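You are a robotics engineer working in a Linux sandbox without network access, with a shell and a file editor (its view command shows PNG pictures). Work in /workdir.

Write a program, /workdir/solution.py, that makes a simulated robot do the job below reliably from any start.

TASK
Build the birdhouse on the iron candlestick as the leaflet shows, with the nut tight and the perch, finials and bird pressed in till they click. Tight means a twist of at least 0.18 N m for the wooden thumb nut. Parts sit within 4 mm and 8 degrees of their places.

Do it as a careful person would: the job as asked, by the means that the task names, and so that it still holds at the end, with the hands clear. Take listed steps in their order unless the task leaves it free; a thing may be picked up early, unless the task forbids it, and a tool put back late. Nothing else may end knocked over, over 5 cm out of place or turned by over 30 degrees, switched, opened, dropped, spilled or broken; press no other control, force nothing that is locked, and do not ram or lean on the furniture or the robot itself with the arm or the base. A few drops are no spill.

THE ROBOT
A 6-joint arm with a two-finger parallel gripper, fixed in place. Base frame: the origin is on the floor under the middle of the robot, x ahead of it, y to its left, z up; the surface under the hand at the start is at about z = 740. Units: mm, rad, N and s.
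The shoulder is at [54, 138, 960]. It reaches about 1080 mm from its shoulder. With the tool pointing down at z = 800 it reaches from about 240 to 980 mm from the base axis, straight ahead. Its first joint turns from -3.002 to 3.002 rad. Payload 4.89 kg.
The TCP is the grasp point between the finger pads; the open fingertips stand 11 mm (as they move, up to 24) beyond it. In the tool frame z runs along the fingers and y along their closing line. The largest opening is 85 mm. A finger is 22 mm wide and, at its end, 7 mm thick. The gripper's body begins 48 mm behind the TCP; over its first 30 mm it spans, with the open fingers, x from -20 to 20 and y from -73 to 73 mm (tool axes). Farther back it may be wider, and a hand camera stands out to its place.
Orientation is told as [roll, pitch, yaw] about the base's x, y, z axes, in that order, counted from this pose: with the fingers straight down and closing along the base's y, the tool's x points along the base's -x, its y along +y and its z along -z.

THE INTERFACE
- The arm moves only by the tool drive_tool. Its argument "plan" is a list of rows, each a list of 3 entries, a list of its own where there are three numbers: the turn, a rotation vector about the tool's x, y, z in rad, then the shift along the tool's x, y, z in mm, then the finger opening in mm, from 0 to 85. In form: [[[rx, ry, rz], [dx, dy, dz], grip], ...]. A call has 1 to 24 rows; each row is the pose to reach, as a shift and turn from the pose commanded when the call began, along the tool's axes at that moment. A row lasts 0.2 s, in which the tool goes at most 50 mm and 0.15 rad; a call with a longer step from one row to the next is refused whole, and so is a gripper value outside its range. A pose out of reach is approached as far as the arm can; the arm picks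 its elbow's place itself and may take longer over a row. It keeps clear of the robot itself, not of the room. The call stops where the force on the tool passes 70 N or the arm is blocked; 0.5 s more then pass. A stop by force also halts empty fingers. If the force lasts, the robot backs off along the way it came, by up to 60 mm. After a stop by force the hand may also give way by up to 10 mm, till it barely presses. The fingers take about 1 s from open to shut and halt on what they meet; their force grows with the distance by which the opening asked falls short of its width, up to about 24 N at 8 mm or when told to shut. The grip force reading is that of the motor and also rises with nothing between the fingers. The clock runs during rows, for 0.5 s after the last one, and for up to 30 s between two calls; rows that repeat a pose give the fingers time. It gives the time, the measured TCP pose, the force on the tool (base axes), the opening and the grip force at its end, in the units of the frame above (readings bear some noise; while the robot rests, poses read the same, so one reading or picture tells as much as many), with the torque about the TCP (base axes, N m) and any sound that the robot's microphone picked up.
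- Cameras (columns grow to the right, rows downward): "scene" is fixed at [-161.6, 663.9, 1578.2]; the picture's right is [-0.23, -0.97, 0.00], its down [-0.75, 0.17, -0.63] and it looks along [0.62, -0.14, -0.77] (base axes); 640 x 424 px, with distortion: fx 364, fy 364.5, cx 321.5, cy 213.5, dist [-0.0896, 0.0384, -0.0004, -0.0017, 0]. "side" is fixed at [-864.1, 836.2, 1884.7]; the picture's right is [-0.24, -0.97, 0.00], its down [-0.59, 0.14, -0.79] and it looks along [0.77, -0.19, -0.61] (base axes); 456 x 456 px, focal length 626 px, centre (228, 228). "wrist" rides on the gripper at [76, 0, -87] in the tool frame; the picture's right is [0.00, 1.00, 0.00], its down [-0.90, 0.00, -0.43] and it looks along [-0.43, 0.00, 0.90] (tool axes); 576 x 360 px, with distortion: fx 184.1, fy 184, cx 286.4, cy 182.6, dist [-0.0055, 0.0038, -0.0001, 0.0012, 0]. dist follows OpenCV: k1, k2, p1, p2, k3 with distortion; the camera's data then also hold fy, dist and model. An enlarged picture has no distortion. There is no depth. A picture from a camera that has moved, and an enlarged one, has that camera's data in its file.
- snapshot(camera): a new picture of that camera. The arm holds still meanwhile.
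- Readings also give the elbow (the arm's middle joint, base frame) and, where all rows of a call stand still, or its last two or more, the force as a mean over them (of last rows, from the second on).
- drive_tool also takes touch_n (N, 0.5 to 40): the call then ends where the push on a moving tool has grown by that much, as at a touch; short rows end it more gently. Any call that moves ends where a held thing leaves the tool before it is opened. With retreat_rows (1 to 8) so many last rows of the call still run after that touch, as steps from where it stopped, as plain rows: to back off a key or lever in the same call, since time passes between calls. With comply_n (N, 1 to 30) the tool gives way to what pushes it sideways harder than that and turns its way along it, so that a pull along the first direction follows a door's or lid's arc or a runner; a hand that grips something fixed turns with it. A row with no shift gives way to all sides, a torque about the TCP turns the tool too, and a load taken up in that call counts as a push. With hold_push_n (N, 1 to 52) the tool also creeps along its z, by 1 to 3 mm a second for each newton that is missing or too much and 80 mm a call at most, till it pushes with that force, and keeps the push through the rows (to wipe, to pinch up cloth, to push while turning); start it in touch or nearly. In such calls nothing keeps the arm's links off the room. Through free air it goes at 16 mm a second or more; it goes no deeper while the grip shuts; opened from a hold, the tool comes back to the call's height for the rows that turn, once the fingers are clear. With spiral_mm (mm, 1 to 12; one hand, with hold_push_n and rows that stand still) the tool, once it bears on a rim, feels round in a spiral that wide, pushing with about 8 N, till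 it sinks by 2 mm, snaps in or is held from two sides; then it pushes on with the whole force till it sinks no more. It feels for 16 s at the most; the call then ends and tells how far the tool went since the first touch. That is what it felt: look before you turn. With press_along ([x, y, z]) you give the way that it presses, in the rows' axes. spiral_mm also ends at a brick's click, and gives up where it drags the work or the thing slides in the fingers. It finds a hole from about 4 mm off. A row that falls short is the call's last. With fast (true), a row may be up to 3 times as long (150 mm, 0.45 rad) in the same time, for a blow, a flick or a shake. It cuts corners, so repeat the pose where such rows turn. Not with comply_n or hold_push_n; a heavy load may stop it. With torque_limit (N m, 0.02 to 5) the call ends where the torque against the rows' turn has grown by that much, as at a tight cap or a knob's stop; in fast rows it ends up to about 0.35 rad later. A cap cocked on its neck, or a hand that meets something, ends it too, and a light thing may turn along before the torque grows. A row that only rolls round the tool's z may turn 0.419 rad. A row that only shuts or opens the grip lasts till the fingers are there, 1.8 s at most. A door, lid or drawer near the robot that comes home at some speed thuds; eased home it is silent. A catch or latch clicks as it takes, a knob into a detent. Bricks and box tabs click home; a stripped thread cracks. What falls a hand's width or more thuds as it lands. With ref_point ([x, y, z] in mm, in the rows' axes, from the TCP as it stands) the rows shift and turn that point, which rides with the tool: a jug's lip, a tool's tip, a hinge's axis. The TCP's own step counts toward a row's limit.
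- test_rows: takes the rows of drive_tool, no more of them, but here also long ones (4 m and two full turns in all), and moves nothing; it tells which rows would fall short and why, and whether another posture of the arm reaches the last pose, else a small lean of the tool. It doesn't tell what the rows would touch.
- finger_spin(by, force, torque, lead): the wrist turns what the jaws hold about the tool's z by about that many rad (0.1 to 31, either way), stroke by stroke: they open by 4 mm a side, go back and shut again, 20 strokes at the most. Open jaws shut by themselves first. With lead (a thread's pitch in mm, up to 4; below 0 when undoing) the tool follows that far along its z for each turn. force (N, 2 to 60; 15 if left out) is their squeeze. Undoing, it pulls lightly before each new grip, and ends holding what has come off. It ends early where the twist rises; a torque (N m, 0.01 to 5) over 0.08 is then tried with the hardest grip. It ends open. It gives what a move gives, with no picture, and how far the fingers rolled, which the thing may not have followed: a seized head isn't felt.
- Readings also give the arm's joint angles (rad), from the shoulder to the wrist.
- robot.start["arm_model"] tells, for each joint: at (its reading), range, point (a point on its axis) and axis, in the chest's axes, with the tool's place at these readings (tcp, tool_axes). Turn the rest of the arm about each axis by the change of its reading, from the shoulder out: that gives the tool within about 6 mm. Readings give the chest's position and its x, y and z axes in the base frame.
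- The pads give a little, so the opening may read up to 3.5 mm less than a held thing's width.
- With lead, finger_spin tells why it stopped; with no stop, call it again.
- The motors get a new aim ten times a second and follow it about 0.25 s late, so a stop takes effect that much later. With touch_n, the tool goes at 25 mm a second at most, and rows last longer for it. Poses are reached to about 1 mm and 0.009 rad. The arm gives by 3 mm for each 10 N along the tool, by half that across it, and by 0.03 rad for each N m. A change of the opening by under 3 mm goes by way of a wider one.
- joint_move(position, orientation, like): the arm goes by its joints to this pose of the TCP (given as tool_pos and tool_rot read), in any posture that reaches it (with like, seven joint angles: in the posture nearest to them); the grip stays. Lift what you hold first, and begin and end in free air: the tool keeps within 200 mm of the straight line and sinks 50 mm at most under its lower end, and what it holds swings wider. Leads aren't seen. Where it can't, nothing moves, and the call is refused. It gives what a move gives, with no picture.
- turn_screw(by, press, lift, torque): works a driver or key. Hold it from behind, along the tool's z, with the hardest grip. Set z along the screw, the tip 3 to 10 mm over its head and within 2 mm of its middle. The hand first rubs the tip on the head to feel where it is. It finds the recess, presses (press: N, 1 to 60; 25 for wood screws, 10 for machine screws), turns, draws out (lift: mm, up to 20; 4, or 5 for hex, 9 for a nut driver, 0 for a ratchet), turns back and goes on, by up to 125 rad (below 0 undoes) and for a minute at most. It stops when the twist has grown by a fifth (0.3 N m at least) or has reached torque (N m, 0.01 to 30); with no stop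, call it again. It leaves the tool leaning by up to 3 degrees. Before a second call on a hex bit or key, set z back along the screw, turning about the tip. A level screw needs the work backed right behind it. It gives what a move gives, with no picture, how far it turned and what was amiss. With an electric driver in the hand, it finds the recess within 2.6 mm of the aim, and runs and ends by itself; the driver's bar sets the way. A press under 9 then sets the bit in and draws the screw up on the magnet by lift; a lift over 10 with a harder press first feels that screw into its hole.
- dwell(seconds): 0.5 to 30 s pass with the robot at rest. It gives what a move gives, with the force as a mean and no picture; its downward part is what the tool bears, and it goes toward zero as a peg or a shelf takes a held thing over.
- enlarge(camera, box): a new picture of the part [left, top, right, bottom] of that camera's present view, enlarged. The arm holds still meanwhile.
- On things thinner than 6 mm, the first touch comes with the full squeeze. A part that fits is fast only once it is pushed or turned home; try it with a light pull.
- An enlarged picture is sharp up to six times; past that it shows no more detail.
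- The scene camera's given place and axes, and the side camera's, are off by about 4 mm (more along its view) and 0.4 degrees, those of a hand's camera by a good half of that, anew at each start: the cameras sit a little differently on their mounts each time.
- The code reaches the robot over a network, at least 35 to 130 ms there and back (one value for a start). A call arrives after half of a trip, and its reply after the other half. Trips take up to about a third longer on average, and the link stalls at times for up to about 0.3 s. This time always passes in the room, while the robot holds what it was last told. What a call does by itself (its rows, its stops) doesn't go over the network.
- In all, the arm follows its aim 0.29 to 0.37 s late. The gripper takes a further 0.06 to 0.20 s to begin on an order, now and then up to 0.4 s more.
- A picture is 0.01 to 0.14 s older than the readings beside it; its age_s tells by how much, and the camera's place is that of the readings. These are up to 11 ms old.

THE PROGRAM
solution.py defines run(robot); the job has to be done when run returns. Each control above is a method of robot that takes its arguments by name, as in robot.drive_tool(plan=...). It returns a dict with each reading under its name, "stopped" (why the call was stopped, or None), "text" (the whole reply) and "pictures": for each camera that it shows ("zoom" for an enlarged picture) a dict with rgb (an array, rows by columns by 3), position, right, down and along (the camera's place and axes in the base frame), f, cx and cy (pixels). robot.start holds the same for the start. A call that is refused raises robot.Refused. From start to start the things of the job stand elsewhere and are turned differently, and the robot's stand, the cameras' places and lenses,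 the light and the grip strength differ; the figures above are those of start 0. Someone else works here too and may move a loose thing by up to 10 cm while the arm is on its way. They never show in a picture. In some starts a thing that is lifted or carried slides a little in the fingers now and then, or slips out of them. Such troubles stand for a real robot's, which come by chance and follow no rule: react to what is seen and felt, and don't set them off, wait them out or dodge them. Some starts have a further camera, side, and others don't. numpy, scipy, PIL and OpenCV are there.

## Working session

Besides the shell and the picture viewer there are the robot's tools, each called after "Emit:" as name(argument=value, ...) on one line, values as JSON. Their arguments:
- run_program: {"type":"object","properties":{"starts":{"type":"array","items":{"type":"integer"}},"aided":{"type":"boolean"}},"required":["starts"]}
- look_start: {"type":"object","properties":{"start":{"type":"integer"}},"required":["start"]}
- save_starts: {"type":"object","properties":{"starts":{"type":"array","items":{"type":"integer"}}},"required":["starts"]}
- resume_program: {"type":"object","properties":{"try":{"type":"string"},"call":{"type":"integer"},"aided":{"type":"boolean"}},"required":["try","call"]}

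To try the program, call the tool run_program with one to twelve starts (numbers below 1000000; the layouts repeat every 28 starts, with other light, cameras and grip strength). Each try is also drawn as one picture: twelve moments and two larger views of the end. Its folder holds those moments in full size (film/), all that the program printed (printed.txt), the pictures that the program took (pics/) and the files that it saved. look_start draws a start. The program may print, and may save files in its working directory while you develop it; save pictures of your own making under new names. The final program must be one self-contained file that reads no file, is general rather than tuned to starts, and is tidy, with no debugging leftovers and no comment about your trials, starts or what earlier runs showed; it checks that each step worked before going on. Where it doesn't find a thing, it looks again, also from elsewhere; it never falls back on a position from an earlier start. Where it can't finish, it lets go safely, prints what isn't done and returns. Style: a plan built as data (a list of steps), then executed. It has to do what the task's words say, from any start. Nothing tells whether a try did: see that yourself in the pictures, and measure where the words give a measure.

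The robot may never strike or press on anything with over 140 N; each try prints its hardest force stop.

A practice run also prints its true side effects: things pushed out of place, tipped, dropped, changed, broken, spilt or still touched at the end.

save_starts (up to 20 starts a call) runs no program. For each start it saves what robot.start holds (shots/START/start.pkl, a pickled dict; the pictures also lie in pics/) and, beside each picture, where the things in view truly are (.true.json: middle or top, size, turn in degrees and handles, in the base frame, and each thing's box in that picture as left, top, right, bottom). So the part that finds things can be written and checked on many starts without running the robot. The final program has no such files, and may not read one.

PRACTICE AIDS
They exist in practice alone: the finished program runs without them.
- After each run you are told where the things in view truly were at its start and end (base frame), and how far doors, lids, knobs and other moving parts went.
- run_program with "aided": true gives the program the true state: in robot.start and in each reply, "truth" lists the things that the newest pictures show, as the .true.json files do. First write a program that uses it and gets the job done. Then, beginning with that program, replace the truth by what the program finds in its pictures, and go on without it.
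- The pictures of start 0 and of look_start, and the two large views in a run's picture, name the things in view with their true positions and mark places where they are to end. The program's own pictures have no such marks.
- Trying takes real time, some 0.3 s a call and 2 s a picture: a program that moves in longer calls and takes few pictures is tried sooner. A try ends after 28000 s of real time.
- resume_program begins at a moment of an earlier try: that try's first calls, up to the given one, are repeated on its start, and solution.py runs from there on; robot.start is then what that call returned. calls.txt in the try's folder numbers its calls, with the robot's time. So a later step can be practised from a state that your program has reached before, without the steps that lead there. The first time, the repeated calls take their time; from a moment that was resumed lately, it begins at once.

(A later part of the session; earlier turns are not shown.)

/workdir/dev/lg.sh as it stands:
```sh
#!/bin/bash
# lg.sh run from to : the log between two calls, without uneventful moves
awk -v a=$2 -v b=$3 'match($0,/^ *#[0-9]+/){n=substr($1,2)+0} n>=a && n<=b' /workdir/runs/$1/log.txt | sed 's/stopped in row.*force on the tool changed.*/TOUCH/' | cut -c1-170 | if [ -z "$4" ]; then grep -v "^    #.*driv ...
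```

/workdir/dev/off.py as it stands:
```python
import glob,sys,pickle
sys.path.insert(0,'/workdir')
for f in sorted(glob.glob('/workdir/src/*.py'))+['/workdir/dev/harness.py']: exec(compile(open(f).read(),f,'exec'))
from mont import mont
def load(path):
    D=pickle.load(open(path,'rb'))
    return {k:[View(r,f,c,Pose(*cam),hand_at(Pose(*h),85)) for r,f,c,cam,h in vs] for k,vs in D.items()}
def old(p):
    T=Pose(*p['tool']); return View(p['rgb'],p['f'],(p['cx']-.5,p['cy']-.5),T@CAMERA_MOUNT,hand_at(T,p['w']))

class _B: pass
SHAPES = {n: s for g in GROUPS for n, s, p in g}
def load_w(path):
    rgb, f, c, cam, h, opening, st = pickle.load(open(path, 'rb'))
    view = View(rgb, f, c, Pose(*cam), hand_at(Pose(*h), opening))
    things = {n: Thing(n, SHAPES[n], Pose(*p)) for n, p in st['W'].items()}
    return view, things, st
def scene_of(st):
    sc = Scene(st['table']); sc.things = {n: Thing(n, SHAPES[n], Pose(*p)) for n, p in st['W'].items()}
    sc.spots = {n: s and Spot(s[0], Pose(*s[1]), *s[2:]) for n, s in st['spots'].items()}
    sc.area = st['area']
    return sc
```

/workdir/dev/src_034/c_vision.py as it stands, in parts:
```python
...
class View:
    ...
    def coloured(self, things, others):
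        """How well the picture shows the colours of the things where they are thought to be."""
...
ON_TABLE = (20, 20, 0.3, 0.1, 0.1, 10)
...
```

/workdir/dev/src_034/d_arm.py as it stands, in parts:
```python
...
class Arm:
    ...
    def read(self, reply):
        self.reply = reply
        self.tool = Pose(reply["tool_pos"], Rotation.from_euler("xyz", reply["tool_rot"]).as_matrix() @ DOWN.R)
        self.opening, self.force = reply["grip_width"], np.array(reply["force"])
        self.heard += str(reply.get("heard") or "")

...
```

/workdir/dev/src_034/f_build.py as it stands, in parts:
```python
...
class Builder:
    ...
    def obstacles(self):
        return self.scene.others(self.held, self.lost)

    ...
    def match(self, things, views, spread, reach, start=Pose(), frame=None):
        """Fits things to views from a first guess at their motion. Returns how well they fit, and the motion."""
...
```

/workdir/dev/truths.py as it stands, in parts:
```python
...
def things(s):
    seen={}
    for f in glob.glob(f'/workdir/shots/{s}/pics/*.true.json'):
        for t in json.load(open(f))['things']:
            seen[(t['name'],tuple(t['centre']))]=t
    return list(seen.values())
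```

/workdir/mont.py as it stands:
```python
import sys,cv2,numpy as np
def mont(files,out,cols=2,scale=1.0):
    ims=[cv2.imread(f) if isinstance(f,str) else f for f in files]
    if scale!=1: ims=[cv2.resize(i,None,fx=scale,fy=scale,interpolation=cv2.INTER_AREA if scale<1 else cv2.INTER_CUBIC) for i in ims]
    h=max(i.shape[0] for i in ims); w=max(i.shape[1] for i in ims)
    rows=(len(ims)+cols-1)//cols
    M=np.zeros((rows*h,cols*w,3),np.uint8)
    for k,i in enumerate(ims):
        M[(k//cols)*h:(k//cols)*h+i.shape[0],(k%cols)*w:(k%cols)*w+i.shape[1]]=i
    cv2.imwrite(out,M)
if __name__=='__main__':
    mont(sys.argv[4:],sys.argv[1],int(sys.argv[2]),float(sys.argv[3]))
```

View /workdir/runs/034_start123/film.png

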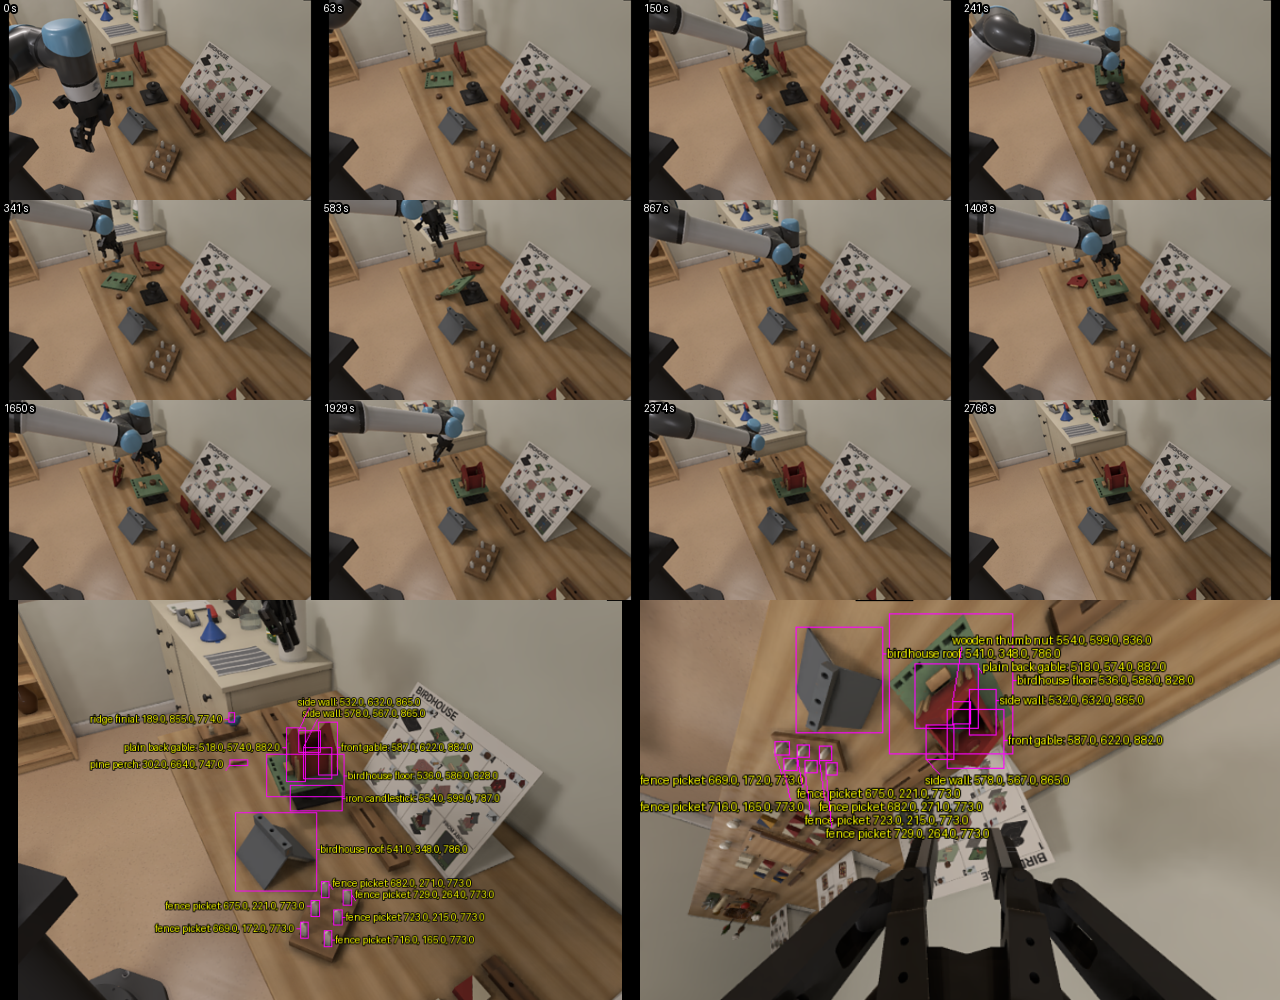

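```bash
cd /workdir && ls runs/034_start123/w0[0-5]*.pkl | sed 's/.*\///' | tr '\n' ' '; cat > /tmp/j3.py <<'E'
exec(open('/workdir/dev/off.py').read())
import glob
def mk(st):
    b=Builder.__new__(Builder); b.scene=scene_of(st); b.held=None; b.lost=None; return b
R='/workdir/runs/034_start123/'
for n in (421,443):
    f=[x for x in (f'{R}w{k:04d}.pkl' for k in (n,n-1,n+1)) if _os.path.exists(x)][0]
    v,th,st=load_w(f); b=mk(st); T=b.scene.things
    print(f[-9:], 'bare', [round(b.match([T['gable rack']],[v],ON_TABLE,r)[0],2) for r in (3,8,14)],
      'col', [round(v.coloured([T[g]], b.obstacles()),2) for g in('front gable','back gable')],
      'each', [round(b.match([T[g]],[v],(2,2,1,2,2,2),3)[0],2) for g in('front gable','back gable')])
# calibration scores
for f in sorted(glob.glob(R+'w00*.pkl'))[:11]:
    v,th,st=load_w(f)
    if 'floor' in th and v.rgb.shape[1]<1000:
        st['area']=None; b=mk(st); fl=b.scene.things['floor']
        print(f[-9:], [round(b.match([fl],[v],(10,10,5,.6,.6,3),r)[0],2) for r in (14,8,20)])
E
python3 /tmp/j3.py; dev/lg.sh 034_start123 510 556 all | cut -c1-150
```

```text
w0009.pkl w0014.pkl w0018.pkl w0022.pkl w0026.pkl w0036.pkl w0041.pkl w0045.pkl w0049.pkl w0053.pkl w0058.pkl w0062.pkl w0069.pkl w0078.pkl w0082.pkl w0086.pkl w0090.pkl w0094.pkl w0098.pkl w0102.pkl w0107.pkl w0111.pkl w0120.pkl w0127.pkl w0135.pkl w0139.pkl w0142.pkl w0146.pkl w0150.pkl w0153.pkl w0157.pkl w0161.pkl w0165.pkl w0173.pkl w0182.pkl w0186.pkl w0190.pkl w0194.pkl w0198.pkl w0201.pkl w0205.pkl w0209.pkl w0213.pkl w0220.pkl w0229.pkl w0233.pkl w0237.pkl w0241.pkl w0245.pkl w0248.pkl w0252.pkl w0256.pkl w0260.pkl w0270.pkl w0274.pkl w0278.pkl w0282.pkl w0286.pkl w0290.pkl w0294.pkl w0298.pkl w0302.pkl w0308.pkl w0314.pkl w0322.pkl w0326.pkl w0330.pkl w0334.pkl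 w0338.pkl w0341.pkl w0345.pkl w0350.pkl w0354.pkl w0362.pkl w0369.pkl w0373.pkl w0375.pkl w0382.pkl w0386.pkl w0390.pkl w0396.pkl w0401.pkl w0405.pkl w0407.pkl w0416.pkl w0421.pkl w0427.pkl w0431.pkl w0435.pkl w0439.pkl w0443.pkl w0447.pkl w0452.pkl w0456.pkl w0459.pkl w0463.pkl w0467.pkl w0471.pkl w0475.pkl w0479.pkl w0483.pkl w0487.pkl w0491.pkl w0495.pkl w0499.pkl w0503.pkl w0507.pkl w0513.pkl w0520.pkl w0527.pkl w0532.pkl w0539.pkl w0545.pkl w0553.pkl w0557.pkl w0560.pkl w0564.pkl w0568.pkl w0572.pkl w0576.pkl w0580.pkl w0584.pkl w0593.pkl w0597.pkl w0421.pkl bare [np.float64(0.35), np.float64(0.36), np.float64(0.22)] col [np.float32(0.01), np.float32(1.0)] each [np.float64(0.02), np.float64(0.73)]
w0443.pkl bare [np.float64(0.41), np.float64(0.41), np.float64(0.41)] col [np.float32(0.01), np.float32(1.0)] each [np.float64(0.02), np.float64(0.71)]
w0014.pkl [np.float64(0.75), np.float64(0.75), np.float64(0.75)]
w0018.pkl [np.float64(0.71), np.float64(0.71), np.float64(0.71)]
w0022.pkl [np.float64(0.67), np.float64(0.67), np.float64(0.67)]
w0026.pkl [np.float64(0.37), np.float64(0.37), np.float64(0.62)]
w0041.pkl [np.float64(0.71), np.float64(0.71), np.float64(0.71)]
w0045.pkl [np.float64(0.71), np.float64(0.71), np.float64(0.71)]
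w0049.pkl [np.float64(0.67), np.float64(0.67), np.float64(0.68)]
w0053.pkl [np.float64(0.39), np.float64(0.39), np.float64(0.61)]
w0058.pkl [np.float64(0.78), np.float64(0.78), np.float64(0.78)]
    #510 t1193.0 drive 2  p[417.6, 824.8, 848.2] F[-0.4, 0.4, -0.9] w50.1   
    #511 t1194.9 drive 6  p[391.1, 683.7, 848.7] F[0.5, -0.4, 0.7] w50.1   
  v157 examine back gable ok 0.73 | 0.2 -0.4 -0.9 / -0.3 -0.5 0.1
  snug 0.79 of 0.89
    #515 t1197.9 drive 4  p[388.8, 683.5, 941.4] F[-0.5, -0.5, -1.4] w50.1   
    #516 t1203.4 drive 24  p[332.1, 668.9, 908.9] F[-0.2, -0.1, -1.4] w50.1   
    #517 t1207.3 drive 16  p[280.2, 705.2, 939.6] F[-0.1, -0.3, -0.3] w50.1   
    #518 t1208.2 drive 4  p[280.1, 705.4, 937.2] F[-0.2, -1.0, -0.3] w50.1   
  snug 0.84 of 0.79
  lined up for None
    #521 t1210.4 drive 12  p[280.1, 705.4, 937.1] F[0.0, -0.3, 0.0] w50.1   
    #522 t1211.3 drive 12  p[280.2, 705.4, 937.1] F[0.2, 0.0, -0.9] w50.1   
    #523 t1212.2 drive 12  p[280.1, 705.4, 937.1] F[0.1, 0.4, -1.3] w50.1   
  !! set Trouble the arm falls short
    #524 t1213.3 drive 2  p[280.0, 705.5, 978.1] F[0.5, -0.4, -0.9] w50.1   
    #525 t1214.2 drive 2  p[284.6, 701.6, 977.6] F[0.6, -0.4, 0.2] w50.1   
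  v159 examine back gable ok 0.81 | -0.0 0.1 0.4 / -0.1 -0.2 0.0
  snug 0.84 of 0.79
    #529 t1216.5 drive 1  p[278.9, 706.4, 977.1] F[-0.2, 0.1, -1.0] w50.1   
    #530 t1218.0 drive 6  p[278.7, 705.5, 946.4] F[-0.7, 0.7, -1.1] w50.1   
  snug 0.85 of 0.84
  lined up for None
    #533 t1220.2 drive 13  p[278.7, 705.4, 946.5] F[-0.3, -0.8, -0.8] w50.1   
    #534 t1221.1 drive 13  p[278.7, 705.4, 946.5] F[0.4, -0.7, -0.9] w50.1   
    #535 t1221.9 drive 13  p[278.7, 705.4, 946.5] F[0.6, 0.0, -0.8] w50.1   
  !! set Trouble the arm falls short
    #536 t1223.1 drive 2  p[279.9, 705.4, 986.3] F[0.4, -0.4, -1.2] w50.1   
    #537 t1224.0 drive 2  p[284.0, 702.4, 986.7] F[0.0, -0.1, -1.2] w50.1   
  v161 examine back gable ok 0.81 | -0.0 0.0 0.1 / 0.0 -0.0 -0.1
  snug 0.89 of 0.84
    #541 t1229.9 drive 19  p[314.9, 614.5, 931.7] F[-1.0, -0.3, -0.6] w50.1   
    #542 t1232.4 drive 9  p[301.3, 603.7, 986.2] F[-0.2, 0.6, -0.4] w50.1   
    #543 t1234.7 drive 8  p[300.6, 604.0, 785.9] F[-0.5, 1.2, -0.8] w50.1   
  snug 0.81 of 0.89
  lined up for None
    #546 t1236.9 drive 1  p[300.6, 604.1, 778.6] F[0.2, 0.7, -0.9] w50.1   
    #547 t1239.4 drive 9 {'touch_n': 5} p[300.3, 604.1, 773.5] F[-0.2, 0.6, 0.2] w50.1 TOUCH
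  left -0.3 -0.6 0.5 / 0.0 -0.2 -0.1
    #548 t1240.5 drive 1  p[300.2, 604.0, 773.5] F[0.0, -0.1, -0.5] w56.9   
    #549 t1242.0 drive 4  p[300.7, 570.0, 827.2] F[0.0, -0.1, -0.4] w56.9   
RECOVER back gable 300.7 618.8 751.6 / -90.0 -0.2 0.1
    #550 t1244.8 drive 10  p[300.6, 567.8, 1071.0] F[-0.6, -0.2, 0.4] w84.9   
    #551 t1246.7 drive 6  p[296.0, 660.1, 1072.7] F[-1.0, 0.2, -0.3] w84.9   
    #554 t1250.7 drive 10  p[334.0, 615.6, 1072.9] F[0.9, 0.4, 0.8] w84.9   
    #555 t1251.6 drive 1  p[334.8, 615.7, 1065.8] F[0.2, 0.0, -0.7] w84.9   
```

```bash
cd /workdir && dev/lg.sh 034_start125 280 350 | cut -c1-150; echo; dev/lg.sh 034_start119 405 445 | cut -c1-150;  echo; dev/lg.sh 034_start124 490 530 | cut -c1-150
```

```text
    #281 t618.5 drive 1  p[669.2, 472.2, 759.3] F[0.0, -0.3, 2.7] w70.6   
  v53 examine wall 2 ok 0.44 0.55 0.55 0.53 0.53 | -1.0 -1.5 1.3 / -0.2 0.9 3.7
  snug 0.74 of 0.56
  v54 locate wall rack ok 0.69 0.69 | -0.2 0.3 0.2 / -0.0 -0.0 -0.4
  snug 0.71 of 0.74
  v55 refine wall rack ok 0.67 | -0.1 0.2 0.1 / -0.1 0.0 -0.0
  lined up for wall rack
    #304 t658.7 drive 22 {'touch_n': 5} p[746.4, 541.1, 816.7] F[0.3, 0.3, -0.4] w70.6 TOUCH
    #305 t660.2 drive 17 {'touch_n': 5} p[746.2, 540.9, 816.6] F[0.5, 1.0, 1.0] w70.6 TOUCH
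    #308 t664.5 drive 21 {'touch_n': 5} p[745.2, 540.1, 816.7] F[-0.3, -0.5, 0.1] w70.6 TOUCH
    #309 t666.0 drive 17 {'touch_n': 5} p[745.3, 540.1, 816.7] F[0.0, 0.2, -0.2] w70.6 TOUCH
    #312 t670.2 drive 21 {'touch_n': 5} p[747.6, 542.2, 816.3] F[0.1, -0.1, 1.0] w70.6 TOUCH
    #313 t671.8 drive 16 {'touch_n': 5} p[747.8, 541.5, 816.3] F[0.6, -1.6, 0.6] w70.6 TOUCH
    #316 t676.2 drive 21 {'touch_n': 5} p[747.1, 540.2, 816.8] F[0.4, 0.4, 0.1] w70.6 TOUCH
    #317 t677.8 drive 17 {'touch_n': 5} p[747.0, 540.1, 816.8] F[0.1, 0.4, 0.2] w70.6 TOUCH
    #320 t682.2 drive 21 {'touch_n': 5} p[745.3, 542.5, 816.6] F[0.3, -0.2, 0.4] w70.6 TOUCH
    #321 t683.8 drive 17 {'touch_n': 5} p[745.1, 542.4, 816.6] F[-0.4, 0.2, 1.2] w70.6 TOUCH
  !! set Trouble the wall 2 does not go in
  v57 examine wall 2 ok 0.83 | 0.5 1.6 -0.1 / 0.2 -0.3 -3.0
  snug 1.00 of 0.74
  v58 locate wall rack ok 0.70 0.70 | 0.1 -0.0 -0.2 / -0.1 -0.0 -0.0
  snug 0.98 of 1.00
  v59 refine wall rack ok 0.62 | 0.1 -0.1 0.3 / -0.0 0.0 0.1
  lined up for wall rack
    #340 t702.9 drive 21 {'touch_n': 5} p[747.2, 543.5, 814.2] F[0.0, 1.4, 0.5] w70.6 TOUCH
    #341 t706.5 drive 15 {'touch_n': 5} p[746.3, 543.6, 802.7] F[0.3, 0.3, 0.4] w70.6 TOUCH
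  left -0.5 -0.0 -0.2 / -0.2 0.2 0.2
  v60 check wall 2 ok 0.68 0.68 | 0.1 0.6 0.1 / 0.3 0.1 0.3
  check True 0.4 0.4
PICK wall 2 -> floor cost 0.9 off 0 lean -0 w6 play 0 real 1224
  v61 locate wall rack ok 0.61 0.61 | -0.0 0.1 0.0 / -0.0 -0.0 1.0

  v76 locate candlestick ok 0.46 0.46 | 0.5 -0.2 0.3 / -0.1 -0.0 0.5
  snug 0.53 of 0.54
  v77 refine candlestick FAIL 0.47 | 0.0 0.0 0.0 / -0.0 0.0 -0.0
  lined up for floor
    #415 t797.3 drive 17 {'touch_n': 5} p[363.0, 473.6, 879.7] F[-0.2, -0.6, 0.5] w6.1 TOUCH
    #416 t798.7 drive 11 {'touch_n': 5} p[362.6, 473.6, 879.3] F[-1.3, 0.9, 1.3] w6.1 TOUCH
    #419 t803.3 drive 16 {'touch_n': 5} p[361.4, 473.4, 878.4] F[-0.3, 0.7, 0.1] w6.1 TOUCH
    #420 t804.7 drive 10 {'touch_n': 5} p[361.5, 473.2, 878.3] F[-0.5, 0.5, -0.5] w6.1 TOUCH
    #423 t808.9 drive 17 {'touch_n': 5} p[365.7, 474.4, 881.0] F[-0.7, -0.3, 0.5] w6.1 TOUCH
    #424 t810.3 drive 12 {'touch_n': 5} p[365.8, 474.3, 881.0] F[-0.1, 0.7, 0.4] w6.1 TOUCH
    #427 t814.8 drive 17 {'touch_n': 5} p[362.5, 474.6, 879.9] F[-0.5, 0.0, -0.6] w6.1 TOUCH
    #428 t816.3 drive 11 {'touch_n': 5} p[362.5, 474.4, 879.8] F[-0.2, -0.2, 0.0] w6.1 TOUCH
    #431 t820.8 drive 18 {'touch_n': 5} p[363.6, 472.5, 880.2] F[0.1, 0.8, 1.0] w6.1 TOUCH
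    #432 t822.0 drive 11 {'touch_n': 5} p[363.8, 472.7, 880.1] F[-0.7, -0.5, 0.0] w6.1 TOUCH
  !! set Trouble the picket 5 does not go in
  v79 examine picket 5 ok 0.79 | -1.6 0.2 -0.1 / 0.3 2.0 0.1
  snug 0.81 of 0.54

    #490 t936.3 drive 4 {'touch_n': 6} p[767.4, 241.3, 799.3] F[0.7, 0.4, 0.2] w21.9   
  v89 pick picket 2 ok 0.93 | 0.2 -0.2 -0.0 / 0.2 0.2 -0.1
  v91 examine picket 2 ok 0.83 | -0.1 0.3 0.2 / 0.1 -0.3 -0.0
  snug 0.96 of 0.79
  v92 locate candlestick ok 0.62 0.62 | -0.4 0.4 0.5 / -0.1 0.1 -0.2
  snug 0.98 of 0.96
  v93 refine candlestick ok 0.74 | 0.3 -0.6 0.5 / 0.0 0.1 -0.1
  lined up for floor
    #515 t966.4 drive 17 {'touch_n': 5} p[525.5, 525.6, 876.5] F[2.0, 3.4, -1.6] w6.0 TOUCH
    #516 t968.2 drive 9 {'touch_n': 5} p[525.5, 525.1, 873.9] F[1.0, 3.2, -1.2] w6.0 TOUCH
    #517 t970.3 drive 7 {'touch_n': 8} p[524.9, 524.8, 870.7] F[2.8, 4.6, 2.8] w6.0   
  !! set Trouble the picket 2 does not go in
  v95 examine picket 2 ok 0.89 | -0.3 -0.2 0.1 / -0.1 0.4 -0.0
  snug 0.99 of 0.96
  v96 locate candlestick ok 0.58 0.58 | 0.2 -0.1 -0.7 / 0.1 -0.1 0.3
```

```bash
cd /workdir; ls; wc -l src/*.py; diff -r src dev/src_034 && echo same
```

```text
__pycache__
dev
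mk.sh
mont.py
pics
runs
shots
solution.py
src
start0
   207 src/a_geometry.py
   196 src/b_kit.py
   418 src/c_vision.py
   130 src/d_arm.py
   464 src/e_plan.py
   672 src/f_build.py
  2087 total
same
```

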